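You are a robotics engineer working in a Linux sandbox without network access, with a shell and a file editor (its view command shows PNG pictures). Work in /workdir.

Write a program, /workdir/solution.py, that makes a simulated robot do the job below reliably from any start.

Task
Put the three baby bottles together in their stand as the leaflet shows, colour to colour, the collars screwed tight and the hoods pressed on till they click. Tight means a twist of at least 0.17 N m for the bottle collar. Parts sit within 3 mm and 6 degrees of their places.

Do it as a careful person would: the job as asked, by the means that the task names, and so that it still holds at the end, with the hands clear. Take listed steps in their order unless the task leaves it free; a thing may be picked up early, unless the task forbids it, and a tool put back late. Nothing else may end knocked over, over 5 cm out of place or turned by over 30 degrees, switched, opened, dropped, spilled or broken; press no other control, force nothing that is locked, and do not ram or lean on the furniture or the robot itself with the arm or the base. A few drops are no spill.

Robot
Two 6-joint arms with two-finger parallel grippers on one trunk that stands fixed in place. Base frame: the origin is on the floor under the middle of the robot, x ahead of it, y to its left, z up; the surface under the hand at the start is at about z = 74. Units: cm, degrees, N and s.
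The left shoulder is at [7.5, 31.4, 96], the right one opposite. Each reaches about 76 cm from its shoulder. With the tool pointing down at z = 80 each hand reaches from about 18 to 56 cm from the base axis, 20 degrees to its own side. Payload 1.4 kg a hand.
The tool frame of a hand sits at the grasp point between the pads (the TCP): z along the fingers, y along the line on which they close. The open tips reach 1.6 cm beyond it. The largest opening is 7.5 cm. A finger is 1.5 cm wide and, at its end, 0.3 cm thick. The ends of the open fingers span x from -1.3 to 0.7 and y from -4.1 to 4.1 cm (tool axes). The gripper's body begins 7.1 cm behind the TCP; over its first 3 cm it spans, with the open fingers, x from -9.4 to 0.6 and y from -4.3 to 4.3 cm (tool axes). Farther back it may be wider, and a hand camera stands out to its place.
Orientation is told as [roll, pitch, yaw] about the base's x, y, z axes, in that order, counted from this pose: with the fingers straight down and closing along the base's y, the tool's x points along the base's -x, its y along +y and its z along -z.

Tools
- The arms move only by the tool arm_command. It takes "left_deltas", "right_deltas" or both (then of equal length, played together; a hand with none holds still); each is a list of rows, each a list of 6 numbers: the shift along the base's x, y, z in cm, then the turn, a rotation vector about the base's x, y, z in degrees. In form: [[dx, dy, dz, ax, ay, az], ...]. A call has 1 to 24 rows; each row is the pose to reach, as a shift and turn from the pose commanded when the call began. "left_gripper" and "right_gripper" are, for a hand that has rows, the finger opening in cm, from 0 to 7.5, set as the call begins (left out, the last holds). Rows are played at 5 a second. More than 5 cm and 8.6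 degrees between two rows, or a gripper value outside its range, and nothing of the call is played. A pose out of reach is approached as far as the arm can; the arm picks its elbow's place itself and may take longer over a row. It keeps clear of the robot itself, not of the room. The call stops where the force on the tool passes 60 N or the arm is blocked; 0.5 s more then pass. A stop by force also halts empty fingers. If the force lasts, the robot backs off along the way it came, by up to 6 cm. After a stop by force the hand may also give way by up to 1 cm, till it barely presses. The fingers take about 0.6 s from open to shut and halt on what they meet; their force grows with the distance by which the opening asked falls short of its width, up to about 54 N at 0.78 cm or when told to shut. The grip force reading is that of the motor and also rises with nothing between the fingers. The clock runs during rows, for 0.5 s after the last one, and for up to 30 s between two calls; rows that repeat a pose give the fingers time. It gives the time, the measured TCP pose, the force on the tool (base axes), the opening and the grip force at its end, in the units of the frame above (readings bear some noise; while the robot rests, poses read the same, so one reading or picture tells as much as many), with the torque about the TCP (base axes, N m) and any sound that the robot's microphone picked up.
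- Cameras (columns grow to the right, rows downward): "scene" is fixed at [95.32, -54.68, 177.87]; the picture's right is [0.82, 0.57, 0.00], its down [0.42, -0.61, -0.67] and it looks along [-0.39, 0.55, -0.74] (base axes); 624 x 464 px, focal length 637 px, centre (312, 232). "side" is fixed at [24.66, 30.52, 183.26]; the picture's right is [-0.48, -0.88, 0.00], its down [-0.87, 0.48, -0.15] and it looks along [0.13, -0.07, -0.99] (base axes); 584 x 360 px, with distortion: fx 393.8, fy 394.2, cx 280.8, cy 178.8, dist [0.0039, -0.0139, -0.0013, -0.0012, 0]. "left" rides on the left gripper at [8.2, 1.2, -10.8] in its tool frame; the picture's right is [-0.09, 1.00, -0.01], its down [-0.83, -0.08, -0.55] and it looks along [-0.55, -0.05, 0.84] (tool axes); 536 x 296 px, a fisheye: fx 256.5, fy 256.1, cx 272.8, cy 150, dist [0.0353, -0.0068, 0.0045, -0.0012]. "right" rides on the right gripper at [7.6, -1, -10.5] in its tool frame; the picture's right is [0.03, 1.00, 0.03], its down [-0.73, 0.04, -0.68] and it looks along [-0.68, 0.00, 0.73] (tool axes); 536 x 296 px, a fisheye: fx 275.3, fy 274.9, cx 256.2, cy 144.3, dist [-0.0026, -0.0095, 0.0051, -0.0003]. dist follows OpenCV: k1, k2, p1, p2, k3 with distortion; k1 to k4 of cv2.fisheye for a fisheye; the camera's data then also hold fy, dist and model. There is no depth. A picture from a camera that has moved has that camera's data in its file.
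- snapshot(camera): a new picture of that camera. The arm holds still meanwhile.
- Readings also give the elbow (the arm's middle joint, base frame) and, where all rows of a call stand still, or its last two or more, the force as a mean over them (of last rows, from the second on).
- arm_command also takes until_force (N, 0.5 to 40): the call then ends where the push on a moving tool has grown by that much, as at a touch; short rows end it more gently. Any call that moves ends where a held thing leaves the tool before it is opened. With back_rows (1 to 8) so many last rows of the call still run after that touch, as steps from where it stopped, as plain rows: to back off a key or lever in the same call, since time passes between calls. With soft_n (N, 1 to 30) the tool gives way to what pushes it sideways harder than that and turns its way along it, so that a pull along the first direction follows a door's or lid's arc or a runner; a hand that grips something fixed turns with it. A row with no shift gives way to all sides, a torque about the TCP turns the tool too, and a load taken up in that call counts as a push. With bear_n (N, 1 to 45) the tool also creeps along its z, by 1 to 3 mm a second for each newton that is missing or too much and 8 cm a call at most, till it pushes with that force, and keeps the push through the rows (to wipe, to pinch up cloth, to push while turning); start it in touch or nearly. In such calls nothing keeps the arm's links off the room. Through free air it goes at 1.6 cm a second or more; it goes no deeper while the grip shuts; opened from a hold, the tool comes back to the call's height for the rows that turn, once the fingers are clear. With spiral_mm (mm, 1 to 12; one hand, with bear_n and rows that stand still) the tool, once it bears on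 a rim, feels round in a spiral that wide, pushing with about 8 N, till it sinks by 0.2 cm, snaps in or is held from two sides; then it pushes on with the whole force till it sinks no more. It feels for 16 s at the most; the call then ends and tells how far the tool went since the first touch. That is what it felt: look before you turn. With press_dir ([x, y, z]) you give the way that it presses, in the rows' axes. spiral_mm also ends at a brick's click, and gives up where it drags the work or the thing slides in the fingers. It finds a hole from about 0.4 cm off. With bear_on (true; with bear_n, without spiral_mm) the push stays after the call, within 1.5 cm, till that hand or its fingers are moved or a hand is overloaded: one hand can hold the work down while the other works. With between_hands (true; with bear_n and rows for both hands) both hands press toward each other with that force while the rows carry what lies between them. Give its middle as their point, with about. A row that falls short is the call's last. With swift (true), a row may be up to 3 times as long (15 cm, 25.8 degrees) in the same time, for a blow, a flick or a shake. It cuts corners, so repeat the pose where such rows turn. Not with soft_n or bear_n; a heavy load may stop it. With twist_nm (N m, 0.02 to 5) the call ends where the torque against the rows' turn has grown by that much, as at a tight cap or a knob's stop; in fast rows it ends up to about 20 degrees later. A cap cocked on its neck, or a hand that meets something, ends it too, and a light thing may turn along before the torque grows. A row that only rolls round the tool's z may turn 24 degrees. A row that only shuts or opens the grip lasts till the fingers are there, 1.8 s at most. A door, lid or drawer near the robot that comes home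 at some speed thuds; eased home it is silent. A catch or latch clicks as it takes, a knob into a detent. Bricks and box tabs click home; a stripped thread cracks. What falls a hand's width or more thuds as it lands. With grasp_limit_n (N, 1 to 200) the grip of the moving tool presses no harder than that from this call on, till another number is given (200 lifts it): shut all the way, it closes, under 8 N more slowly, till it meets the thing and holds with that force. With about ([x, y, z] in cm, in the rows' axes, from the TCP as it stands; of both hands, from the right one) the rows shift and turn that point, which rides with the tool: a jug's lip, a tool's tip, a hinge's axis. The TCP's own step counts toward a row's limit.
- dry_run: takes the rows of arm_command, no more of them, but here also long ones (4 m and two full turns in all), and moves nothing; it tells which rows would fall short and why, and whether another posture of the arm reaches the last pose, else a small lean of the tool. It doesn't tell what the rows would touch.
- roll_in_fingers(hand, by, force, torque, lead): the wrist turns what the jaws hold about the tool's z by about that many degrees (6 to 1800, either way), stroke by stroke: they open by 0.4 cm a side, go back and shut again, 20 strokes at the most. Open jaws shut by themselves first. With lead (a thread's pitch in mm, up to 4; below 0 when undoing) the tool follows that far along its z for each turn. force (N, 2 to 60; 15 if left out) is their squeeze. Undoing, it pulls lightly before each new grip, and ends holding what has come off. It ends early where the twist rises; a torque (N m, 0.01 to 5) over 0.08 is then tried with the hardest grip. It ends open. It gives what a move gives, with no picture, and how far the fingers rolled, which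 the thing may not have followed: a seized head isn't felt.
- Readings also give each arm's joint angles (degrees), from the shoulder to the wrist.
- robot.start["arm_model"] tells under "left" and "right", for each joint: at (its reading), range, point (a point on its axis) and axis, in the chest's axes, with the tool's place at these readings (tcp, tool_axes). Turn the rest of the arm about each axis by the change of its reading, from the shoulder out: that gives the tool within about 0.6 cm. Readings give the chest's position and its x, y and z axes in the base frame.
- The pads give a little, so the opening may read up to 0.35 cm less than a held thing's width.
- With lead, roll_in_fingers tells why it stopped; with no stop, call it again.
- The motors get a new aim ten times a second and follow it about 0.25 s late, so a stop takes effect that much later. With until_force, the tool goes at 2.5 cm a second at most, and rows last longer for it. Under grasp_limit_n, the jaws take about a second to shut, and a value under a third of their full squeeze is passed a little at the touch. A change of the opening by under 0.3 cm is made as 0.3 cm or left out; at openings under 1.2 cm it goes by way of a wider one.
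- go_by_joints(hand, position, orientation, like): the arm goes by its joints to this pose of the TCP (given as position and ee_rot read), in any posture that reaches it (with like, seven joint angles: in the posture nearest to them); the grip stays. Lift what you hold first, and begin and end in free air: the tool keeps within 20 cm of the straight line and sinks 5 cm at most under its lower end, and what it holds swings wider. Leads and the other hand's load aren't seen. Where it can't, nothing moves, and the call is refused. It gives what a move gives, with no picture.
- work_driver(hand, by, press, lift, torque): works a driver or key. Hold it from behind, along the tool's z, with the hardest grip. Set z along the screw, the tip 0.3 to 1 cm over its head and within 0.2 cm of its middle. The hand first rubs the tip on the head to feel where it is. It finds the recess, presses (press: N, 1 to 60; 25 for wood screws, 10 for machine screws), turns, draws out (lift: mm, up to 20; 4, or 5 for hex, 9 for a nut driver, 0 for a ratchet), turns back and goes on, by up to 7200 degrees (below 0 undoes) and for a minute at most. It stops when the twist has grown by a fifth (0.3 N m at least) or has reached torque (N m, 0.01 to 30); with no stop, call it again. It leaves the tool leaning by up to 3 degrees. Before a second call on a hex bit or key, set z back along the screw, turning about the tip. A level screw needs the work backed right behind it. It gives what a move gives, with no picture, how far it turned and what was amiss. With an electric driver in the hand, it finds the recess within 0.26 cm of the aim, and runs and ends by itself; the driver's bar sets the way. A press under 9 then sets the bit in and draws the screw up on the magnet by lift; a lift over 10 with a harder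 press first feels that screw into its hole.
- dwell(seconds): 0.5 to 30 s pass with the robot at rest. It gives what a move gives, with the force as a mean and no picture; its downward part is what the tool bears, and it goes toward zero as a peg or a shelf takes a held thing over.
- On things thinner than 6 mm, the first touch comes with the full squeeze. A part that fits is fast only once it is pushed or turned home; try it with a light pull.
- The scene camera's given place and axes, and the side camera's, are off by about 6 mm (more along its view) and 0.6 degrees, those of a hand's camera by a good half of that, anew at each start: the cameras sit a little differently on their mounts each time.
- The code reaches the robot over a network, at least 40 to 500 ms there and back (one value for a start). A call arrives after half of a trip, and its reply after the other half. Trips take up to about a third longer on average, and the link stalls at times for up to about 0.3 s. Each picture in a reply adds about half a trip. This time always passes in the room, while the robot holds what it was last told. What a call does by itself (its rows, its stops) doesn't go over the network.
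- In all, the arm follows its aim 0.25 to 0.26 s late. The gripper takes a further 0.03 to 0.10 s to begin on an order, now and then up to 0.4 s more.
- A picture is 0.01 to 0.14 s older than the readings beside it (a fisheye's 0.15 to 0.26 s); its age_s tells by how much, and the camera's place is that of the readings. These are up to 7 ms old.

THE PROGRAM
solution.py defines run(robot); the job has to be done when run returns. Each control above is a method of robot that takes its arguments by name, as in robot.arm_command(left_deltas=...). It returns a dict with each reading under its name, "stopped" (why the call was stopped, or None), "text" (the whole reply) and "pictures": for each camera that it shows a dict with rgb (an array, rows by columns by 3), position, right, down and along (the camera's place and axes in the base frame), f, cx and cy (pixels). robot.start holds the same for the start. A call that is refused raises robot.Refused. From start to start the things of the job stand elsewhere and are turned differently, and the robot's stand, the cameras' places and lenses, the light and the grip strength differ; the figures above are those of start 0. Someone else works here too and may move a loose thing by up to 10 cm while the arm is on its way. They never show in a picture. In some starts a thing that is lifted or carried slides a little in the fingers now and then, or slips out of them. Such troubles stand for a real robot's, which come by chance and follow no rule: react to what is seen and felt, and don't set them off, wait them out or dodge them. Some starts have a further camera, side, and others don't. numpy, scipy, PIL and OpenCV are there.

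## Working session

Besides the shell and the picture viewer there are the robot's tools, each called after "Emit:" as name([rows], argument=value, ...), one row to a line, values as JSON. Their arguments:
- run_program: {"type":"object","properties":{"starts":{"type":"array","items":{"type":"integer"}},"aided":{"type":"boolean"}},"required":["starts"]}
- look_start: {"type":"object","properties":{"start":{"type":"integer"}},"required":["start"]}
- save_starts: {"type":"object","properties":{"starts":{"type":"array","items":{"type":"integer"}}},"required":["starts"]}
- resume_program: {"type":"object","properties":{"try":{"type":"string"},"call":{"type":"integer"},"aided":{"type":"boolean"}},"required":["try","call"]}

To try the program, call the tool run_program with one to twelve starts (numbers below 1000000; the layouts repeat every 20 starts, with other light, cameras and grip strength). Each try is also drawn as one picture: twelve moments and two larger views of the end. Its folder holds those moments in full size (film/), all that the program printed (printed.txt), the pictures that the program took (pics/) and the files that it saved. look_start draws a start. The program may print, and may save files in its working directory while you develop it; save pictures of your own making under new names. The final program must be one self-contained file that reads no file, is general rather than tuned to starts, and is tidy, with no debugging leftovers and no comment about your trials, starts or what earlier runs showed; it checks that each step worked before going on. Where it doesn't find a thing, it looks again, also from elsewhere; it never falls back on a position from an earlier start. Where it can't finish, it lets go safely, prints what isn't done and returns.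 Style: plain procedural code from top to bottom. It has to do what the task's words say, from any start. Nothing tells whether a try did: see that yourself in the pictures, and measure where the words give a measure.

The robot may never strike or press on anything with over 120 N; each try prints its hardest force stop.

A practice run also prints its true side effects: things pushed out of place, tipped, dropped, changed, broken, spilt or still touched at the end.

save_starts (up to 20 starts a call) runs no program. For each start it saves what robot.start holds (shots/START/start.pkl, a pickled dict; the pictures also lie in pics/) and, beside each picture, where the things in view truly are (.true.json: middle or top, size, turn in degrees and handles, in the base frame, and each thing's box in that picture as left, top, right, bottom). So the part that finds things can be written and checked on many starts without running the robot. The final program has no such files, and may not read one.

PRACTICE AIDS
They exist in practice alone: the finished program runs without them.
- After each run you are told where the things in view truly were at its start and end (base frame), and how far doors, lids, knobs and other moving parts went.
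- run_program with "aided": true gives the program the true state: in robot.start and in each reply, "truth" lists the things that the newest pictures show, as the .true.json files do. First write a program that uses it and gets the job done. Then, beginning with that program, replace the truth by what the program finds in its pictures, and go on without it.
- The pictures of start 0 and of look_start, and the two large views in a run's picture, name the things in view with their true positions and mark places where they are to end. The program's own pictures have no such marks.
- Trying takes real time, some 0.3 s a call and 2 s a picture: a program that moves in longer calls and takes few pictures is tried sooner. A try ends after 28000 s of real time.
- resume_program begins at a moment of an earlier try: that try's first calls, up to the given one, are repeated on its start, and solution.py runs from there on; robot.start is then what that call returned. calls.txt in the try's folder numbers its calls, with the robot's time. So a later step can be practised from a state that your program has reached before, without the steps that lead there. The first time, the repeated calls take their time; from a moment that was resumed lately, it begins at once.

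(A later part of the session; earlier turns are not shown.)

```bash
cd /workdir && cat src/d_see.py
```

```text
# ================================================================ pictures

def project(shot, points):
    """Pixels of points given in a hand camera's frame."""
    radius = np.hypot(points[..., 0], points[..., 1]) + 1e-9
    angle = np.arctan2(radius, points[..., 2])
    scale = angle * np.polyval(np.r_[shot["dist"][::-1], 1], angle ** 2) / radius
    return points[..., :2] * scale[..., None] * [shot["f"], shot["fy"]] + [shot["cx"], shot["cy"]]


def rays(shot, pixels):
    """Unit rays of pixels, in a hand camera's frame."""
    plane = (np.asarray(pixels, float) - [shot["cx"], shot["cy"]]) / [shot["f"], shot["fy"]]
    bent = np.linalg.norm(plane, axis=-1, keepdims=True) + 1e-9
    angle = bent
    for _ in range(5):
        angle = bent / np.polyval(np.r_[shot["dist"][::-1], 1], angle ** 2)
    return np.concatenate([plane / bent * np.sin(angle), np.cos(angle)], axis=-1)


def sample(image, pixels):
    flat = pixels.astype(np.float32).reshape(len(pixels), -1, 2)
    values = cv2.remap(image, flat[..., 0], flat[..., 1], cv2.INTER_LINEAR,
                       borderMode=cv2.BORDER_REPLICATE)
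    return values.reshape(pixels.shape[:-1] + image.shape[2:])


def picture_pose(picture):
    u, _, v = np.linalg.svd(np.c_[picture["right"], picture["down"], picture["along"]])
    return np.array(picture["position"], float), u @ v


def take_shot(hand):
    """A picture of a hand's camera, with the arm's state when it was taken."""
    arm = ARM[hand]
    shot = dict(LINK["robot"].snapshot(camera=hand)["pictures"][hand])
    place, axes = picture_pose(shot)
    tool = axes @ arm["mount"][1].T
    q = inverse(hand, place - tool @ arm["mount"][0], tool)
    q = arm["q"] if q is None else q
    shot.update(hand=hand, q=q, torques=weight_torques(hand, q), play=arm["play"].copy(),
                opening=jaw_width(hand))
    return develop(shot)


def develop(shot):
    """Add the colour and edge images that the fits work on."""
    lab = cv2.cvtColor(shot["rgb"].astype(np.float32) / 255, cv2.COLOR_RGB2Lab)
    smooth = cv2.GaussianBlur(lab * np.float32([0.8, 1, 1]), (0, 0), 0.7)
    gx = cv2.Scharr(smooth, cv2.CV_32F, 1, 0) / 32
    gy = cv2.Scharr(smooth, cv2.CV_32F, 0, 1) / 32
    xx, yy, xy = (gx * gx).sum(2), (gy * gy).sum(2), (gx * gy).sum(2)
    grain = cv2.GaussianBlur(np.dstack([xx - yy, 2 * xy]) / (xx + yy + 4)[..., None], (0, 0), 0.8)
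    shot.update(lab=lab, smooth=smooth, grain=grain, free=free_view(shot))
    return shot


def camera_pose(shot, holder=None, cal=None):
    """The camera's place and axes: in the table frame, or in its own hand's if that is the holder."""
    arm = ARM[shot["hand"]]
    cal = arm["cal"] if cal is None else cal
    place = arm["mount"][0] + cal[MOUNT][:3]
    axes = turn(cal[MOUNT][3:]) @ arm["mount"][1]
    if holder:
        return place, axes
    point, tool = true_hand(shot["hand"], cal, shot["q"], shot["torques"], shot["play"])
    return point + tool @ place, tool @ axes


def camera_jacobian(shot, holder):
    """Shift and turn of the camera per unit of each calibration value."""
    key = ("jacobian", holder)
    if key not in shot:
        cal = ARM[shot["hand"]]["cal"]
        place, axes = camera_pose(shot, holder)
        columns = []
        for change in np.eye(len(cal)) * 1e-4:
            new_place, new_axes = camera_pose(shot, holder, cal + change)
            spin = new_axes @ axes.T
            columns.append(np.r_[new_place - place, spin[2, 1], spin[0, 2], spin[1, 0]] / 1e-4)
        shot[key] = np.array(columns).T
    return shot[key]


def free_view(shot):
    """Where the picture is not taken up by the hand itself."""
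    place, axes = camera_pose(shot, shot["hand"])
    taken = np.zeros(shot["rgb"].shape[:2], np.uint8)
    for corners in hand_hulls(shot["opening"]):
        share = np.linspace(0, 1, 9)[:, None, None, None]
        points = (corners[:, None] * share + corners[None] * (1 - share)).reshape(-1, 3)
        pixels = np.round(project(shot, (points - place) @ axes)).astype(np.int32)
        cv2.fillConvexPoly(taken, cv2.convexHull(pixels), 1)
    taken = cv2.dilate(taken, np.ones((5, 5), np.uint8))
    taken[:4] = taken[-4:] = taken[:, :4] = taken[:, -4:] = 1
    return taken == 0


def in_view(shot, points):
    """Which points in the camera's frame are in the picture and not behind the hand."""
    pixels = np.clip(np.round(project(shot, points)), 0, np.array(shot["free"].shape[::-1]) - 1).astype(int)
    return shot["free"][pixels[..., 1], pixels[..., 0]] & (unit(points)[..., 2] > 0.52)


def hand_hulls(opening):
    """Corners of the fingers' sections and of the gripper's body, in the tool frame."""
    hulls = []
    for side, pair in itertools.product((-1, 1), zip(FINGER, FINGER[1:])):
        hulls.append(np.array([[x, side * (opening / 2 + y), z] for z, far, *faces in pair
                               for x in (FINGER_BACK, far) for y in faces]))
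    wide = max(opening / 2 + FINGER[-1, 3], 4.3)
    return hulls + [np.array(list(itertools.product((-9.4, FINGER_BACK), (-wide, wide), (-11, -6.1))))]


# ================================================================ outlines of the parts

def circle(radius, height, step):
    """Points of a level circle, their tangents and their outward directions."""
    count = max(12, int(2 * np.pi * radius / step))
    angles = (np.arange(count) + 0.5) * 2 * np.pi / count
    out = np.c_[np.cos(angles), np.sin(angles), np.zeros(count)]
    return out * radius + height * UP, np.cross(UP, out), out


def hidden_by(profile, points, eye, grow):
    """Which points a round part hides from the eye; all in that part's frame."""
    low, high = profile[:, 1].min(), profile[:, 1].max()
    reach = np.hypot(profile[:, 0].max(), (high - low) / 2)
    towards = eye - points
    distance = np.linalg.norm(towards, axis=1, keepdims=True)
    towards = towards / distance
    nearest = ((UP * (low + high) / 2 - points) * towards).sum(1, keepdims=True)
    along = np.clip(nearest + np.linspace(-reach, reach, int(reach * 12)), 0.05, distance)
    probes = points[:, None] + along[..., None] * towards[:, None]
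    wall = np.interp(probes[..., 2], profile[1:-1, 1], profile[1:-1, 0])
    return ((probes[..., 2] > low - grow) & (probes[..., 2] < high + grow)
            & (np.hypot(probes[..., 0], probes[..., 1]) < wall + grow)).any(1)


def round_outline(kind, eye, step):
    """Points, tangents and outward normals of the edges that the eye sees on a round part."""
    profile = PROFILE[kind]
    edges = np.diff(profile, axis=0)
    normals = unit(np.c_[edges[:, 1], -edges[:, 0]])
    away, side = np.hypot(eye[0], eye[1]) + 1e-9, np.arctan2(eye[1], eye[0])
    pieces = []
    for k, ((radius, height), edge, normal) in enumerate(zip(profile, edges, normals)):
        cosine = (radius * normal[0] - normal[1] * (eye[2] - height)) / (normal[0] * away + 1e-9)
        if abs(cosine) < 1:
            for angle in (side + np.arccos(cosine), side - np.arccos(cosine)):
                out = np.array([np.cos(angle), np.sin(angle), 0])
                start, run = radius * out + height * UP, edge[0] * out + edge[1] * UP
                count = int(np.linalg.norm(np.cross(run, unit(eye - start))) / step + 0.5)
                share = (np.arange(count)[:, None] + 0.5) / max(count, 1)
                pieces.append((start + share * run, np.tile(unit(run), (count, 1)),
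                               np.tile(normal[0] * out + normal[1] * UP, (count, 1))))
        if k and edges[k - 1, 0] * edge[1] > edges[k - 1, 1] * edge[0]:
            points, tangents, out = circle(radius, height, step)
            below, above = (n[0] * out + n[1] * UP for n in (normals[k - 1], normal))
            a, b = (((eye - points) * n).sum(1, keepdims=True) for n in (below, above))
            rim = (a * b < 0)[:, 0]
            pieces.append((points[rim], tangents[rim], unit(below * abs(b) + above * abs(a))[rim]))
    for radius, height, on_top in MARKINGS[kind]:
        points, tangents, out = circle(radius, height, step)
        shown = (unit(eye - points) * (UP if on_top else out)).sum(1) > 0.2
        pieces.append((points[shown], tangents[shown], out[shown]))
    points, tangents, out = (np.concatenate(column) for column in zip(*pieces))
    shown = ~hidden_by(profile, points, eye, -0.05)
    return points[shown], tangents[shown], out[shown]


def stand_outline(eye, step):
    """The rims of the stand's holes and its outline."""
    pieces = []
    for k in (-1, 0, 1):
        points, tangents, out = circle(HOLE_RADIUS, STAND_SIZE[2], step)
        pieces.append((points + [k * HOLE_PITCH, 0, 0], tangents, out))
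    for axis, sign in itertools.product((0, 1), (-1, 1)):
        out, along = sign * np.eye(3)[axis], np.eye(3)[1 - axis]
        places = np.arange(0.4 - STAND_SIZE[1 - axis], STAND_SIZE[1 - axis] - 0.3, 1.5 * step)[:, None]
        height = 0 if eye @ out > STAND_SIZE[axis] else STAND_SIZE[2]
        pieces.append((out * STAND_SIZE[axis] + places * along + height * UP,
                       np.tile(along, (len(places), 1)), np.tile(out, (len(places), 1))))
    return [np.concatenate(column) for column in zip(*pieces)]


def finger_outline(opening):
    """The outer edge, the tip and the inner edge of both open fingers, in the tool frame."""
    pieces = []
    for side in (-1, 1):
        outer = [[FINGER_BACK, side * (opening / 2 + y), z] for z, _, _, y in FINGER[:5]]
        inner = [[far, side * (opening / 2 + y), z] for z, far, y, _ in FINGER[:4]]
        tip = [FINGER_BACK, side * opening / 2, FINGER[0, 0]]
        for line, out in ((outer, side), ([tip] + inner, -side)):
            for start, end in zip(np.array(line), np.array(line[1:])):
                count = max(1, int(np.linalg.norm(end - start) / 0.15))
                share = (np.arange(count)[:, None] + 0.5) / count
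                pieces.append((start + share * (end - start), np.tile(unit(end - start), (count, 1)),
                               np.tile([0.0, out, 0.0], (count, 1))))
    return [np.concatenate(column) for column in zip(*pieces)]


def seen_from(shot, thing):
    """A thing's origin and axes in the camera's frame; the jaws may have squashed the axes."""
    place, axes = camera_pose(shot, thing["holder"])
    return axes.T @ (thing["at"] - place), axes.T @ np.diag([1, thing["squash"], 1]) @ thing["axes"]


def in_sight(shot, things):
    """The things that could show in this picture, each with its pose in the camera's frame."""
    return [(thing, *seen_from(shot, thing)) for thing in things
            if thing["shown"] and thing["holder"] in (None, shot["hand"])]


def behind_boxes(shot, points):
    """Which points, in the camera's frame, the stand or the rack hides."""
    place, axes = camera_pose(shot)
    hidden = np.zeros(len(points), bool)
    for origin, box_axes, low, high in BOXES.values():
        eye, towards = (place - origin) @ box_axes, points @ axes.T @ box_axes + 1e-9
        crossings = np.sort([(low + 0.5 - eye) / towards, (high - 0.5 - eye) / towards], axis=0)
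        hidden |= np.maximum(crossings[0].max(1), 0) < np.minimum(crossings[1].min(1), 1)
    return hidden


def visible_edges(shot, thing, origin, axes, others):
    """A thing's unhidden edges in the camera's frame, and the share of its outline that they are."""
    eye = -np.linalg.solve(axes, origin)
    step = 2.5 * np.linalg.norm(origin + 2 * axes[:, 2]) / shot["f"]
    points, tangents, out = (stand_outline(eye, step) if thing["kind"] == "stand"
                             else round_outline(thing["kind"], eye, step))
    hung = thing["kind"] == "vent" and not thing["holder"] and thing["at"][2] > 5
    shown = points[:, 2] >= (0 if hung else -np.inf)
    total = max(shown.sum(), 1)
    points, tangents, out = points @ axes.T + origin, tangents @ axes.T, out @ axes.T
    shown &= in_view(shot, points) & ~behind_boxes(shot, points)
    for other, other_origin, other_axes in others:
        if other is thing or other["kind"] == "stand" or not shown.any():
            continue
        profile = PROFILE[other["kind"]]
        middle = other_origin + other_axes[:, 2] * (profile[0, 1] + profile[-1, 1]) / 2
        near = shown & (np.linalg.norm(np.cross(unit(points), middle), axis=1) < np.ptp(profile[:, 1]) / 2 + 3)
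        if near.any():
            into = np.linalg.inv(other_axes)
            shown[near] = ~hidden_by(profile, (points[near] - other_origin) @ into.T, -into @ other_origin, 0.1)
    return points[shown], tangents[shown], out[shown], shown.sum() / total


# ================================================================ fitting outlines to pictures

def edge_pixels(shot, points, tangents, out):
    """Pixels of edge points, the edges' outward normals, and the pixels moved per cm."""
    pixels = project(shot, points)
    slopes = (project(shot, points[:, None] + np.eye(3) * 1e-3) - pixels[:, None]) / 1e-3
    normals = unit(np.einsum("nij,ni->nj", slopes, tangents)[:, ::-1] * [1, -1])
    across = np.einsum("nij,nj->ni", slopes, normals)
    sign = np.where((across * out).sum(1) < 0, -1, 1)[:, None]
    return pixels, normals * sign, across * sign


def best_shift(shot, pixels, normals, spread):
    """The shift of an outline, within its expected spread, that lays it best on the picture's edges."""
    reach = int(min(3 * np.sqrt(np.linalg.eigvalsh(spread)[1]) + 1, 36))
    stride = 1 + reach // 14
    grid = np.arange(-(reach // stride), reach // stride + 1) * stride
    shifts = np.stack(np.meshgrid(grid, grid), -1).reshape(-1, 2)
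    some = slice(None, None, 1 + len(pixels) // 90)
    nx, ny = normals[some].T
    grain = sample(shot["grain"], pixels[some, None] + shifts)
    score = np.einsum("nsk,kn->s", grain, np.array([nx * nx - ny * ny, 2 * nx * ny])) / len(nx)
    unlikely = np.einsum("si,ij,sj->s", shifts, np.linalg.inv(spread + np.eye(2)), shifts)
    return shifts[np.argmax(score - 0.012 * unlikely)]


def find_edges(shot, pixels, normals, reach):
    """Along each normal: the offset of the likeliest edge and its weight."""
    offsets = np.arange(-reach - 1, reach + 1.01, 0.5)
    values = sample(shot["smooth"], pixels[:, None] + offsets[:, None] * normals[:, None])
    slope = np.linalg.norm(values[:, 2:] - values[:, :-2], axis=2)
    before, middle, after, offsets = slope[:, :-2], slope[:, 1:-1], slope[:, 2:], offsets[2:-2]
    merit = np.where((middle >= before) & (middle > after), middle * np.exp(-0.5 * (offsets / reach) ** 2), 0)
    best = (np.arange(len(pixels)), merit.argmax(1))
    bend = np.minimum((before - 2 * middle + after)[best], -1e-6)
    strength = middle[best] * (merit[best] > 0)
    inner, outer = (values[best[0], np.clip(best[1] + 2 + side, 0, len(offsets) + 3), 0] for side in (-4, 4))
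    bloom = 0.85 * (inner - outer) / (inner + outer + 8)  # the brighter side seems to reach farther
    return (offsets[best[1]] + np.clip(0.25 * (before - after)[best] / bend, -0.5, 0.5) - bloom,
            strength ** 2 / (strength ** 2 + 6))


def fit_edges(shot, edges, origin, cov, softness=1e-4):
    """Fit edges to the picture, given the covariance of their shift and turn about origin.

    Blur may make the outline seem larger, and a soft thing may be stretched along the jaws' line; both are fitted too.
    Gives the shift and turn, the information on them, the stretch, and the share of the edges that matched.
    """
    points, tangents, out = edges
    prior = np.linalg.inv(block_diag(cov + np.eye(6) * 1e-9, BLUR ** 2, softness ** 2))
    arms, jaws = points - origin, ARM[shot["hand"]]["mount"][1][1]
    stretch = np.outer(arms @ jaws, jaws)
    centre = points.mean(0)
    slopes = (project(shot, centre + np.eye(3) * 1e-3) - project(shot, centre)).T / 1e-3
    lever = slopes @ np.c_[np.eye(3), np.cross(np.eye(3), centre - origin).T]
    trust = min(1.0, 30 / len(points)) / 0.35 ** 2
    change = np.zeros(8)
    pixels, normals, _ = edge_pixels(shot, points, tangents, out)
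    spread = lever @ cov @ lever.T
    if np.trace(spread) > 0.7:
        shift = best_shift(shot, pixels, normals, spread)
        change[:6] = cov @ lever.T @ np.linalg.solve(spread + 0.1 * np.eye(2), shift)
    for reach in (3.0, 2.5, 2.0, 1.5) if np.trace(spread) > 0.7 else (2.0, 1.5):
        spin = turn(change[3:6]).T
        turned = (arms + change[7] * stretch) @ spin
        pixels, normals, across = edge_pixels(shot, origin + change[:3] + turned, tangents @ spin, out @ spin)
        pixels += change[6] * normals
        miss, weight = find_edges(shot, pixels, normals, reach)
        rows = np.c_[across, np.cross(turned, across), np.ones(len(miss)), (across * stretch).sum(1)]
        step = np.zeros(8)
        for _ in range(3):
            robust = trust * weight / (1 + ((miss - rows @ step) / (0.35 * reach)) ** 2)
            information = rows.T @ (rows * robust[:, None])
            step = np.linalg.solve(information + prior, rows.T @ (robust * miss) - prior @ change)
        change = change + step
    nx, ny = normals.T
    grain = sample(shot["grain"], pixels)
    aligned = grain[:, 0] * (nx * nx - ny * ny) + grain[:, 1] * 2 * nx * ny
    matched = (np.abs(miss - rows @ step) < 0.9) & (aligned > 0.15)
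    glare = ~matched & (sample(shot["lab"], pixels)[:, 0] > 94)
    information = information[:6, :6] - information[:6, 6:] @ np.linalg.solve((information + prior)[6:, 6:], information[6:, :6])
    return change[:6], information, change[7], matched.sum() / max((~glare).sum(), 0.6 * len(glare))


# ================================================================ the estimate

def new_rows(count):
    size = len(BELIEF["cov"])
    BELIEF["cov"] = np.pad(BELIEF["cov"], (0, count))
    return np.arange(size, size + count)


def forget(rows, deviations):
    """Make these values independent of all else, and uncertain by so much."""
    cov = BELIEF["cov"]
    cov[rows] = 0
    cov[:, rows] = 0
    cov[rows, rows] = np.square(deviations)


def put_thing(thing, at, axes, deviations, holder=None):
    """Say where a thing is taken to be: on the table's frame, or riding in a hand's."""
    thing.update(at=np.array(at, float), axes=axes, holder=holder, shown=True, squash=1, softness=1e-4, usual=0)
    forget(thing["index"], deviations)


def loosen(things, pivot, deviations, axes=np.eye(3)):
    """Allow for these things having shifted along these axes, and turned about them at the pivot, as one."""
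    rows = np.concatenate([thing["index"] for thing in things])
    motion = np.vstack([np.block([[axes, np.cross(axes.T, thing["at"] - pivot).T],
                                  [np.zeros((3, 3)), axes]]) for thing in things]) * deviations
    BELIEF["cov"][np.ix_(rows, rows)] += motion @ motion.T


def sensitivity(shot, thing):
    """The rows of the estimate that a thing's look depends on, and how it moves with them."""
    place, axes = camera_pose(shot, thing["holder"])
    camera = camera_jacobian(shot, thing["holder"])
    moved = np.vstack([camera[:3] + np.cross(camera[3:].T, thing["at"] - place).T, camera[3:]])
    rows, slopes = ARM[shot["hand"]]["index"], -moved
    if "index" in thing:
        rows, slopes = np.r_[rows, thing["index"]], np.c_[slopes, np.eye(6)]
    return rows, np.kron(np.eye(2), axes.T) @ slopes


def absorb(rows, slopes, change, information):
    """Kalman update of arms and things with one fitted outline."""
    cov = BELIEF["cov"]
    link = cov[:, rows] @ slopes.T
    spread = slopes @ link[rows] + np.eye(6) * 1e-9
    step = link @ np.linalg.solve(spread, change)
    cov -= link @ np.linalg.solve(np.eye(6) + information @ spread, information) @ link.T
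    cov[:] = (cov + cov.T) / 2
    for arm in ARM.values():
        arm["cal"] += step[arm["index"]]
    for thing in THINGS:
        part = step[thing["index"]]
        thing["at"] = thing["at"] + part[:3]
        thing["axes"] = turn(part[3:]) @ thing["axes"]


def observe(shot, thing):
    """Fit one thing and learn from it. True if it is there, False if not, None if the picture doesn't tell."""
    origin, axes = seen_from(shot, thing)
    if unit(origin + 2 * axes[:, 2])[2] < 0.3:
        return None
    *edges, share = visible_edges(shot, thing, origin, axes, in_sight(shot, THINGS))
    if len(edges[0]) < 14 or share < (0.1 if thing["holder"] else 0.25):
        return None
    rows, slopes = sensitivity(shot, thing)
    cov = slopes @ BELIEF["cov"][np.ix_(rows, rows)] @ slopes.T
    change, information, stretch, match = fit_edges(shot, edges, origin, cov, thing["softness"])
    if match < 0.6 and not thing["holder"]:
        doubt = np.zeros(len(rows))
        doubt[DRIFT], doubt[-6:-4] = (4 * CALIBRATION_SD[DRIFT]) ** 2, 0.1 ** 2
        wider = fit_edges(shot, edges, origin, cov + slopes * doubt @ slopes.T)
        if wider[-1] > max(0.7, match + 0.25):
            BELIEF["cov"][rows, rows] += doubt
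            change, information, stretch, match = wider
    thing["match"] = match
    if match < (0.45 if thing["kind"] == "bottle" or thing["holder"] else 0.55):
        return False if share > 0.6 and match < 0.33 else None
    absorb(rows, slopes, change, information * (0.3 if thing["kind"] == "bottle" else 1))
    thing["squash"] *= 1 + stretch
    return True


def observe_fingers(shot):
    """Learn how the camera sits on the hand from where the open fingers show."""
    fingers = {"kind": "fingers", "at": np.zeros(3), "axes": np.eye(3), "holder": shot["hand"], "squash": 1}
    origin, axes = seen_from(shot, fingers)
    points, tangents, out = (column @ axes.T for column in finger_outline(shot["opening"]))
    rows, slopes = sensitivity(shot, fingers)
    cov = slopes @ BELIEF["cov"][np.ix_(rows, rows)] @ slopes.T
    fits = []
    for depth in (0, -1, 1, -2, 2):
        shift = unit(origin) * depth * np.sqrt(unit(origin) @ cov[:3, :3] @ unit(origin))
        change, information, _, match = fit_edges(shot, (points + origin + shift, tangents, out), origin + shift, cov)
        fits.append((match, change + np.r_[shift, 0, 0, 0], information))
    match, change, information = max(fits, key=lambda fit: fit[0])
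    if match > 0.7:
        absorb(rows, slopes, change, information)
        shot["free"] = free_view(shot)


def look(hand, shot=None):
    """Take a picture and bring the estimate up to date with it."""
    shot = shot or take_shot(hand)
    order = sorted(in_sight(shot, THINGS), key=lambda seen: (
        seen[0]["kind"] == "bottle", np.trace(BELIEF["cov"][np.ix_(seen[0]["index"], seen[0]["index"])]) > 0.1,
        seen[0]["kind"] != "stand", np.linalg.norm(seen[1])))
    for thing in THINGS:
        thing.update(seen=None, match=0)
    for thing, _, _ in order:
        thing["seen"] = observe(shot, thing)
        if thing["kind"] == "stand":
            BOXES["stand"] = (thing["at"], thing["axes"], STAND_SIZE * [-1, -1, 0], STAND_SIZE)
    return shot


def begin(robot):
    """Set up the arms' state from the first reading, and list the things in the order to search for them."""
    start = robot.start
    for state in (LINK, ARM, THINGS, BOXES, STACKS, DONE):
        state.clear()
    LINK.update(robot=robot, clicks=0, surveys=0)
    STACKS.update({colour: [] for colour in COLOURS})
    BELIEF["cov"] = np.zeros((0, 0))
    for hand in HANDS:
        point = np.array(start[hand + "_position"], float)
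        tool = Rotation.from_euler("xyz", start[hand + "_ee_rot"], degrees=True).as_matrix() @ TOOL_DOWN
        place, axes = picture_pose(start["pictures"][hand])
        q = inverse(hand, point, tool)
        ARM[hand] = {"q": q, "aim": q, "open": 7.5, "play": np.zeros(6), "cal": CALIBRATION.copy(),
                     "index": new_rows(len(CALIBRATION)),
                     "mount": (tool.T @ (place - point), tool.T @ axes)}
        forget(ARM[hand]["index"], CALIBRATION_SD)
    heights = [arm["index"][2] for arm in ARM.values()]
    BELIEF["cov"][np.ix_(heights, heights)] += 0.8 ** 2  # the table's height is shared by both arms
    for kind, colour in [*itertools.product(("collar", "hood", "teat", "bottle", "vent"), COLOURS), ("stand", "tan")]:
        THINGS.append({"kind": kind, "colour": "tan" if kind == "teat" else colour, "index": new_rows(6),
                       "at": np.zeros(3), "axes": np.eye(3), "holder": None, "shown": False,
                       "grasp_yaws": [], "seat_yaws": [], "spots": []})
    take_reading(start)
```

```bash
cd /workdir && cat src/e_find.py; cat dev/hooks.py dev/run_dev.py dev/mk.sh dev/sum.sh dev/lg.sh; ls; ls dev
```

```text
# ================================================================ searching pictures

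def colour_at(shot, points):
    """The number in COLOURS of the colour along each row of points in the camera's frame, or -1."""
    _, a, b = np.median(sample(shot["lab"], project(shot, points)), axis=1).T
    return np.select([(a < -7) & (b > -8) & (b < -1.6 * a), (b > 17) & (np.abs(a) < 0.6 * b),
                      (a > 8) & (b < 1.1 * a)], range(3), -1)


def likeness(shot, points, tangents):
    """How well each row of edge points in the camera's frame lies along the picture's edges."""
    pixels = project(shot, points)
    tx, ty = np.moveaxis(unit(project(shot, points + 0.01 * tangents) - pixels), -1, 0)
    grain, shown = sample(shot["grain"], pixels), in_view(shot, points)
    along = grain[..., 0] * (ty * ty - tx * tx) - grain[..., 1] * 2 * tx * ty
    return (along * shown).sum(1) / np.maximum(shown.sum(1), 0.85 * shown.shape[1])


def sightings(shot, kind):
    """Where a picture seems to show upright things of a kind: the score, colour and ray of each.

    A round thing looks the same all round a circle about the camera's foot, so the search goes circle by circle.
    """
    if kind in shot:
        return shot[kind]
    place, axes = camera_pose(shot)
    radius, height = PAINT[kind]
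    paint = [[radius * np.cos(angle), radius * np.sin(angle), height] for angle in np.linspace(-1, 1, 5)]
    found, spacing = [], (place[2] - REST.get(kind, 0)) / 170
    for away in np.arange(0.5, 300 if kind == "vent" else 230) * spacing:
        eye = np.array([away, 0, 170 * spacing])
        spins = Rotation.from_rotvec(np.linspace(0, 2 * np.pi, int(6 + 6 * away / spacing))[:, None] * UP).as_matrix()
        spots, spins = (place - eye @ spins)[:, :2], spins @ axes
        spins = spins[in_view(shot, (height * UP - eye) @ spins) & np.all((spots > WORK_AREA[0]) & (spots < WORK_AREA[1]), 1)]
        colours = colour_at(shot, (paint - eye) @ spins) if len(spins) and kind != "hole" else np.ones(len(spins), int)
        spins, colours = spins[colours >= 0], colours[colours >= 0]
        if len(spins):
            step = 4 * np.linalg.norm(eye) / shot["f"]
            points, tangents, _ = circle(HOLE_RADIUS, 0, step) if kind == "hole" else round_outline(kind, eye, step)
            above = points[:, 2] > -0.1
            scores = likeness(shot, (points[above] - eye) @ spins, tangents[above] @ spins)
            found += [(scores[k], COLOURS[colours[k]], -eye @ spins[k]) for k in np.flatnonzero(scores > LEAST_LIKENESS[kind])]
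    shot[kind] = []
    for sighting in sorted(found, key=lambda each: -each[0]):
        if all(np.linalg.norm(sighting[2] - other[2]) > 3 for other in shot[kind]):
            shot[kind].append(sighting)
    return shot[kind]


def unclaimed(shots, kind, colour):
    """The sightings that no known part accounts for: their scores, their spots, and picture and ray of each."""
    scores, spots, sources = [], np.zeros((0, 3)), []
    for shot in shots:
        place, axes = camera_pose(shot)
        known = [origin + thing_axes[:, 2] * PAINT[thing["kind"]][1] for thing, origin, thing_axes in in_sight(shot, THINGS)
                 if thing["kind"] in PAINT and (kind == "hole" or SHADE[thing["colour"]] == SHADE[colour])]
        for score, shade, ray in sightings(shot, kind):
            middle = unit(ray + axes[2] * PAINT[kind][1])
            if shade == SHADE[colour] and all(np.linalg.norm(np.cross(middle, other)) > 2.4 for other in known):
                spots = np.vstack([spots, place + axes @ ray * (REST.get(kind, 0) - place[2]) / (axes[2] @ ray)])
                scores.append(score)
                sources.append((shot, ray))
    return np.array(scores), spots, sources


def aim_at(shot, thing, ray):
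    """Learn from a thing having been sighted along a ray, unless that is too far from what is known."""
    rows, slopes = sensitivity(shot, thing)
    cov = slopes @ BELIEF["cov"][np.ix_(rows, rows)] @ slopes.T
    across = np.c_[np.linalg.svd(ray[None])[2][1:], np.zeros((2, 3))]
    miss = -across[:, :3] @ seen_from(shot, thing)[0]
    pull = np.linalg.solve(across @ cov @ across.T + 0.3 ** 2 * np.eye(2), miss)
    if miss @ pull < 14:
        absorb(rows, slopes, cov @ across.T @ pull, across.T @ across / 0.3 ** 2)


def copy_estimate():
    return copy.deepcopy([BELIEF, *ARM.values(), *THINGS])


def restore_estimate(saved):
    for state, values in zip([BELIEF, *ARM.values(), *THINGS], copy.deepcopy(saved)):
        state.update(values)


def locate(thing, shots):
    """Try a part at the spots where most sightings agree, and put it where most pictures bear it out."""
    scores, spots, sources = unclaimed(shots, thing["kind"], thing["colour"])
    near = np.linalg.norm(spots[:, None] - spots, axis=2) < 3
    weights = (scores - LEAST_LIKENESS[thing["kind"]]) ** 2
    support = near @ weights + weights
    before = copy_estimate()
    most, chosen = 1, before
    for _ in range(12):
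        if not support.any() or most > 4:
            break
        best = support.argmax()
        support[near[best]] = 0
        put_thing(thing, spots[best], np.eye(3), [4, 4, 0.1 if thing["kind"] == "vent" else 0.01, 0.002, 0.002, 0])
        for k in sorted(np.flatnonzero(scores > scores[best] - 0.15), key=lambda k: np.linalg.norm(spots[k] - spots[best])):
            aim_at(sources[k][0], thing, sources[k][1])
        aimed, votes = copy_estimate(), sum(VOTE[observe(shot, thing)] for shot in shots)
        if votes > most:
            most, chosen = votes, aimed
        restore_estimate(before)
    restore_estimate(chosen)


def locate_stand(stand, shots):
    """Put the stand where three holes are sighted in a row."""
    scores, spots, _ = unclaimed(shots, "hole", "tan")
    rows = []
    for first, last in itertools.combinations(spots[scores > 0.65], 2):
        if abs(np.linalg.norm(last - first) - 2 * HOLE_PITCH) < 1.2:
            support = [(np.linalg.norm(spots - hole, axis=1) < 1.2) @ (scores - LEAST_LIKENESS["hole"]) ** 2
                       for hole in (first, (first + last) / 2, last)]
            rows.append((np.prod(support), *(first + last)[:2] / 2, np.arctan2(*(last - first)[1::-1])))
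    if rows and max(rows)[0] > 0.001:
        _, x, y, yaw = max(rows)
        put_thing(stand, [x, y, 0], about(2, yaw), [0.6, 0.6, 0.01, 0.002, 0.002, 0.04])


def read_marks(stand, shots):
    """Tell each hole's colour by how much redder than the wood the marks beside it are."""
    marks = np.array([[0, side * y, z] for side in (-1, 1) for y, z in ((3.6, STAND_SIZE[2]), (STAND_SIZE[1], 1.8))])
    places = np.array([-HOLE_PITCH, 0, HOLE_PITCH])
    redness, count = np.zeros(3), np.zeros(3)
    for shot in shots:
        origin, axes = seen_from(shot, stand)
        eye = -origin @ axes
        facing = marks[(marks[:, 2] > 3) | (eye[1] / marks[:, 1] > 2)]
        mark, wood = ((facing + (places[:, None, None] + aside) * [1, 0, 0]) @ axes.T + origin for aside in (0, 3.3))
        shown = in_view(shot, mark) & in_view(shot, wood)
        change = sample(shot["lab"], project(shot, mark)) - sample(shot["lab"], project(shot, wood))
        redness += (change[..., 1] * shown).sum(1)
        count += shown.sum(1)
    stand["holes"] = dict(zip(COLOURS, places[np.argsort(redness / np.maximum(count, 1))]))
    stand["shown"] = count.min() > 0


def review(shots):
    """Fit all things to pictures that were taken before. Gives, per thing, how many more bear it out than deny it."""
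    votes = np.zeros(len(THINGS))
    for shot in shots:
        arm = ARM[shot["hand"]]
        shot.pop(("jacobian", None), None)
        look(shot["hand"], shot)
        votes += [VOTE[thing["seen"]] for thing in THINGS]
        arm["cal"][DRIFT] = 0
        forget(arm["index"][DRIFT], CALIBRATION_SD[DRIFT])
    return votes


def find_lost(shots):
    """Search these pictures for all things whose place isn't known."""
    lost = lost_things()
    for thing in lost:
        (locate_stand if thing["kind"] == "stand" else locate)(thing, shots)
    for thing, votes in zip(THINGS, review(shots)):
        if votes <= 0 and among(thing, lost):
            thing["shown"] = False
    if the_stand()["shown"] and among(the_stand(), lost):
        read_marks(the_stand(), shots)
    vents = np.array([thing["at"] for thing in THINGS if thing["kind"] == "vent" and thing["shown"]])
    if len(vents) == 3 and "rack" not in BOXES:
        along = np.linalg.svd(vents - vents.mean(0))[2][0]
        BOXES["rack"] = (vents.mean(0) * [1, 1, 0], about(2, np.arctan2(along[1], along[0])), RACK_SIZE * [-1, -1, 0], RACK_SIZE)


def grip_axes(thing):
    """In the tool frame: the way across a held part between the pads, the jaws' line, and the part's axis."""
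    return about(1, grip_pitch(thing))


def find_in_hand(shot, thing):
    """Search for how a held part has slid and turned between the pads. False if it isn't there.

    The camera hardly sees a shift along its view, so a slide along the part's own axis is taken as the likelier one.
    """
    hand = thing["holder"]
    grid = np.array(list(itertools.product(np.arange(-10, 11) / 10, [0], np.arange(-20, 21) / 13)))
    shifts, slides = grid @ grip_axes(thing).T, []
    for angle in np.radians(np.arange(-27, 28, 1.5)):
        spin = about(1, angle)
        turned = {**thing, "at": PAD + spin @ (thing["at"] - PAD), "axes": spin @ thing["axes"]}
        points, tangents, _, _ = visible_edges(shot, turned, *seen_from(shot, turned), [])
        if len(points) > 14:
            some = slice(None, None, 1 + len(points) // 80)
            scores = likeness(shot, points[some] + (shifts @ camera_pose(shot, hand)[1])[:, None], tangents[some])
            unlikely = np.abs(grid) @ [2.5, 0, 0.6] + 2 * abs(angle)
            scores -= 0.08 * unlikely + 0.06 * (unlikely > 0)
            slides.append((scores.max(), angle, scores.argmax()))
    score, angle, best = max(slides, default=(0, 0, 0))
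    if score < LEAST_LIKENESS[thing["kind"]] - 0.05:
        return False
    if angle or grid[best].any():
        for each in held_by(hand):
            each.update(at=PAD + about(1, angle) @ (each["at"] - PAD) + shifts[best], axes=about(1, angle) @ each["axes"])
        size = np.linalg.norm(grid[best]) + abs(angle)
        loosen(held_by(hand), PAD, [0.2 * size, 0.03, 0.08, 0.01, 0.015 + 0.2 * abs(angle), 0.01], grip_axes(thing))
        thing["seen"] = observe(shot, thing)
    return True
# ---------------- dev hooks
import pickle, time, os, traceback, copy, builtins
np.set_printoptions(precision=2,suppress=True,linewidth=200)
KIND={'bottle collar':'collar','bottle hood':'hood','latex teat':'teat','vent tube':'vent','vented baby bottle':'bottle','bottle stand':'stand'}
MID={'collar':1.05,'hood':2.42,'teat':1.9,'vent':-3.6,'bottle':6.1,'stand':1.7}
DEV=dict(n=0,tape=[],depth=0,truth=None,t0=time.time())
def log(*a):
    with open('log.txt','a') as f: builtins.print('[%d %.0f]'%(DEV['n'],LINK['now']['t'] if 'now' in LINK else 0)+' '*DEV['depth'],*a,file=f)
def extra(S):
    return [l for l in S['text'].split('\n') if not any(l.startswith(k) for k in ('t:','left_','right_','chest','left joints','right joints'))]
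def slim(r):
    r=dict(r); r['pictures']={c:{k:v for k,v in p.items() if k!='rgb'} for c,p in (r.get('pictures') or {}).items()}; return r
class Tap:
    def __init__(s,r): s._r=r; s.start=r.start; s.Refused=r.Refused; DEV['truth']=r.start.get('truth') or DEV['truth']; DEV.setdefault('z0',([t['foot_top_z'][0] for t in r.start.get('truth') or [] if t['name']=='bottle stand']+[74])[0]); DEV['tape'].append(('start',{},slim(r.start),DEV['n']))
    def __getattr__(s,name):
        def f(**k):
            try: r=getattr(s._r,name)(**k)
            except s.Refused as e: log('   !! REFUSED',name,e); DEV['tape'].append((name,k,None,DEV['n'])); raise
            DEV['n']+=1
            DEV['tape'].append((name,k,slim(r),DEV['n']))
            if r.get('truth'): DEV['truth']=r['truth']
            if name!='snapshot' and (r.get('stopped') or extra(r)): log('   !!',name,extra(r))
            return r
        return f
def save(): pickle.dump(DEV['tape'],open('tape.pkl','wb'))
def checkpoint():
    os.makedirs('ck',exist_ok=True); DEV['done']=set(DONE); pickle.dump((ARM,THINGS,BELIEF,BOXES,STACKS,{k:slim(v) if k=='now' else v for k,v in LINK.items() if k!='robot'},{k:v for k,v in DEV.items() if k not in('tape','t0')}),open('ck/%d.pkl'%DEV['n'],'wb'))
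def restore(blob,robot):
    A,Th,B,X,S,L,D=pickle.loads(blob); ARM.update(A); THINGS.extend(Th); BELIEF.update(B); BOXES.update(X); STACKS.update(S); LINK.update(L); DEV.update(D); DEV['depth']=0; DONE.update(D.get('done',()))
    for t in THINGS:
        if 'squash' not in t: s=t.get('gripped') and t['kind'] in SOFT; t.update(squash=.87 if s else 1,softness=.05 if s else 1e-4)
    for t in THINGS: t.setdefault('grasp_yaws',[]); t.setdefault('seat_yaws',[]); t.setdefault('spots',[]); t.setdefault('width',0)
    LINK.setdefault('surveys',1); LINK['robot']=Tap(robot); LINK['now']=robot.start if 't' in robot.start else LINK['now']
def tv(th):
    L=[t for t in DEV['truth'] or [] if KIND.get(t['name'])==th['kind']]
    if not L: return None
    a,A=world_pose(th); m=a+A[:,2]*MID[th['kind']]+DEV['z0']*UP; t=min(L,key=lambda t:np.linalg.norm(np.array(t['centre'])-m)); return t,m-t['centre']
def short(th): return th['colour'][0]+th['kind'][:3]
def tr(th):
    a,A=world_pose(th); x=tv(th); s='%s at %s tilt %.1f'%(short(th),a,np.degrees(np.arccos(min(1,A[2,2]))))
    if x: s+=' err %s truetilt %d'%(x[1],x[0]['tilt'])
    if th['holder']: s+=' inhand %s %.1f'%(th['at'],np.degrees(grip_pitch(th)))
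    return s
def state(h):
    p,R=hand_pose(h); n=LINK['now']
    return '%s tcp %s F %s M %s w %.2f g %.1f'%(h,p,n[h+'_force'],n[h+'_moment'],n[h+'_gripper_width'],n[h+'_grip_force'])
def overlay(shot,tag='',sc=2,write=True):
    im=cv2.resize(shot['rgb'][...,::-1],None,fx=sc,fy=sc,interpolation=cv2.INTER_CUBIC); S=in_sight(shot,THINGS)
    for th,o,a in S:
        if unit(o+2*a[:,2])[2]<.3: continue
        for u in project(shot,visible_edges(shot,th,o,a,S)[0]): cv2.circle(im,tuple(np.round((u+.5)*sc-.5).astype(int)),1,{True:(0,0,255),False:(255,0,255),None:(255,255,0)}[th.get('seen')],-1)
    if write:
        os.makedirs('ov',exist_ok=True); cv2.imwrite('ov/%04d_%s%s.jpg'%(DEV['n'],shot['hand'],tag),im,[cv2.IMWRITE_JPEG_QUALITY,90])
    return im
def fmt(x):
    if isinstance(x,dict): return short(x) if 'colour' in x else '{}'
    if isinstance(x,float): return '%.2f'%x
    if isinstance(x,np.ndarray): return str(x) if x.ndim==1 else 'R'
    if isinstance(x,(tuple,list)): return '('+' '.join(map(fmt,x))+')'
    return str(x)
def trace(nm,after=None,ck=False):
    if nm not in globals(): return
    fn=globals()[nm]
    def f(*a,**k):
        if ck and not DEV.get('replay'): checkpoint(); save()
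        log(nm,*map(fmt,a),'real %.0f cpu %.0f'%(time.time()-DEV['t0'],time.process_time()) if ck else ''); DEV['depth']+=1
        try:
            r=fn(*a,**k)
            if after: log('->',after(r,*a))
            return r
        except Trouble as e:
            if not getattr(e,'logged',0): e.logged=1; log('TROUBLE',e,*[tr(x) for x in a if isinstance(x,dict) and 'index' in x])
            raise
        finally: DEV['depth']-=1
    globals()[nm]=f
_look=look
def look(hand,shot=None):
    s=_look(hand,shot)
    if DEV.get('overlay'): overlay(s)
    if any(t['shown'] for t in THINGS): log('look',hand[0],' '.join('%s:%s%.0f'%(short(t),{True:'',False:'X',None:'?'}[t['seen']],100*t['match']) for t in THINGS if t['seen'] is not None or t['match']),*['| '+tr(t) for t in held_by(hand)[:1]])
    return s
trace('fit_part',ck=True)
for nm in ('pick','put_down'): trace(nm,lambda r,h,t,*a:tr(t))
trace('take_hold',lambda r,h,t,*a:tr(t)+' '+state(h))
for nm in ('lower','screw_down','tighten','press_home'): trace(nm,lambda r,t,c,*a:tr(t)+' seat %s '%seat(c,t['kind'])+state('left')+' || '+' '.join('%s%s'%(short(x),tv(x)[1]) for x in STACKS[c] if tv(x)))
trace('check_seated',lambda r,t,c,*a:tr(t))
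trace('twist',lambda r,*a:str(r)+state('left')+state('right'))
trace('meeting_place',lambda r,*a:fmt(r))
trace('survey')
trace('find_lost',lambda r,*a:' '.join('%s:%s'%(short(t),'%.1f'%np.linalg.norm(tv(t)[1]) if t['shown'] and tv(t) else '-' if t['shown'] else 'LOST') for t in THINGS))
_fih=find_in_hand
def find_in_hand(shot,thing):
    a,p,m=thing['at'].copy(),grip_pitch(thing),thing['match']; r=_fih(shot,thing)
    log('SLID' if not r or np.abs(thing['at']-a).max()>.12 or abs(grip_pitch(thing)-p)>.03 else 'refit',r,'%.2f->%.2f'%(m,thing['match']),thing['at']-a,'%.1f'%np.degrees(grip_pitch(thing)-p),tr(thing)); return r
_settle=settle
def settle(hand,point,axes,within,lever=PAD,movable=1):
    def e(): p,R=hand_pose(hand); return p+R@lever-point-axes@lever
    e0,n=e(),DEV['n']; _settle(hand,point,axes,within,lever,movable)
    if DEV['n']>n: log('settle',within,DEV['n']-n,e0,e())
_run,_work=run,work
def run(robot):
  g=globals(); g['print']=lambda *a:log('NOTE',*a)
  try:
    if 'STATE' in g:
        import base64,zlib; keep={k:g[k] for k in('take_shot','observe_fingers','work')}
        def first():
            g.update(keep)
            if g.get('FRESH'): return work()
            while steps_left(): fit_part(*steps_left()[0])
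        g.update(begin=lambda r:restore(zlib.decompress(base64.b64decode(STATE)),robot),take_shot=lambda h:0,observe_fingers=lambda s:0,work=first); _run(robot)
    else: _run(Tap(robot))
    log('DONE' if not steps_left() else 'NOTE unfinished','real %.0f'%(time.time()-DEV['t0']))
  except Exception: log(traceback.format_exc()[-900:])
  finally: save(); del g['print']
#!/bin/bash
cd /workdir; cat src/[a-y]_*.py dev/hooks.py "$@" > solution.py; python3 -c "import ast;ast.parse(open('solution.py').read())"
#!/bin/bash
# sum.sh RUN: troubles per start
for d in $(ls -dv /workdir/runs/$(printf %03d $1)_start*); do echo "== ${d##*/}"; grep "TROUBLE\|SLID\|DONE\|heard\|REFUSED\|FALLEN\|Error\|NOTE" $d/log.txt | grep -v "Trying again\|Not done\|heard: snap'\]" | sed 's/; the commanded pose is now the measured one//; s/truetilt/tt/' | cut -c1-${2:-170} | head -${3:-8}; done
#!/bin/bash
# lg.sh RUN/START FROM TO [WIDTH]
awk -v a=$2 -v b=$3 '{n=substr($1,2)+0} n>=a&&n<=b' /workdir/runs/$(printf %03d ${1%/*})_start${1#*/}/log.txt | sed 's/truetilt/tt/g; s/; the commanded pose is now the measured one//; s/  */ /g' | cut -c1-${4:-200}
dev
pics
runs
shots
solution.py
src
start0
tmp
aimdata.py
base1.py
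bias.py
bias2.py
calls.py
ck.py
det.py
ed.py
events.py
fake.py
gt.py
hooks.py
ins.py
lg.sh
mk.sh
mont.py
ms.py
old
ov.py
prof.py
prof2.py
rel.py
replay.py
run_dev.py
run_truth.py
sh2.py
sh3.py
shadow.py
slides.py
stair.py
sum.sh
survey_data.py
track.py
unwrap.py
vis0.py
```

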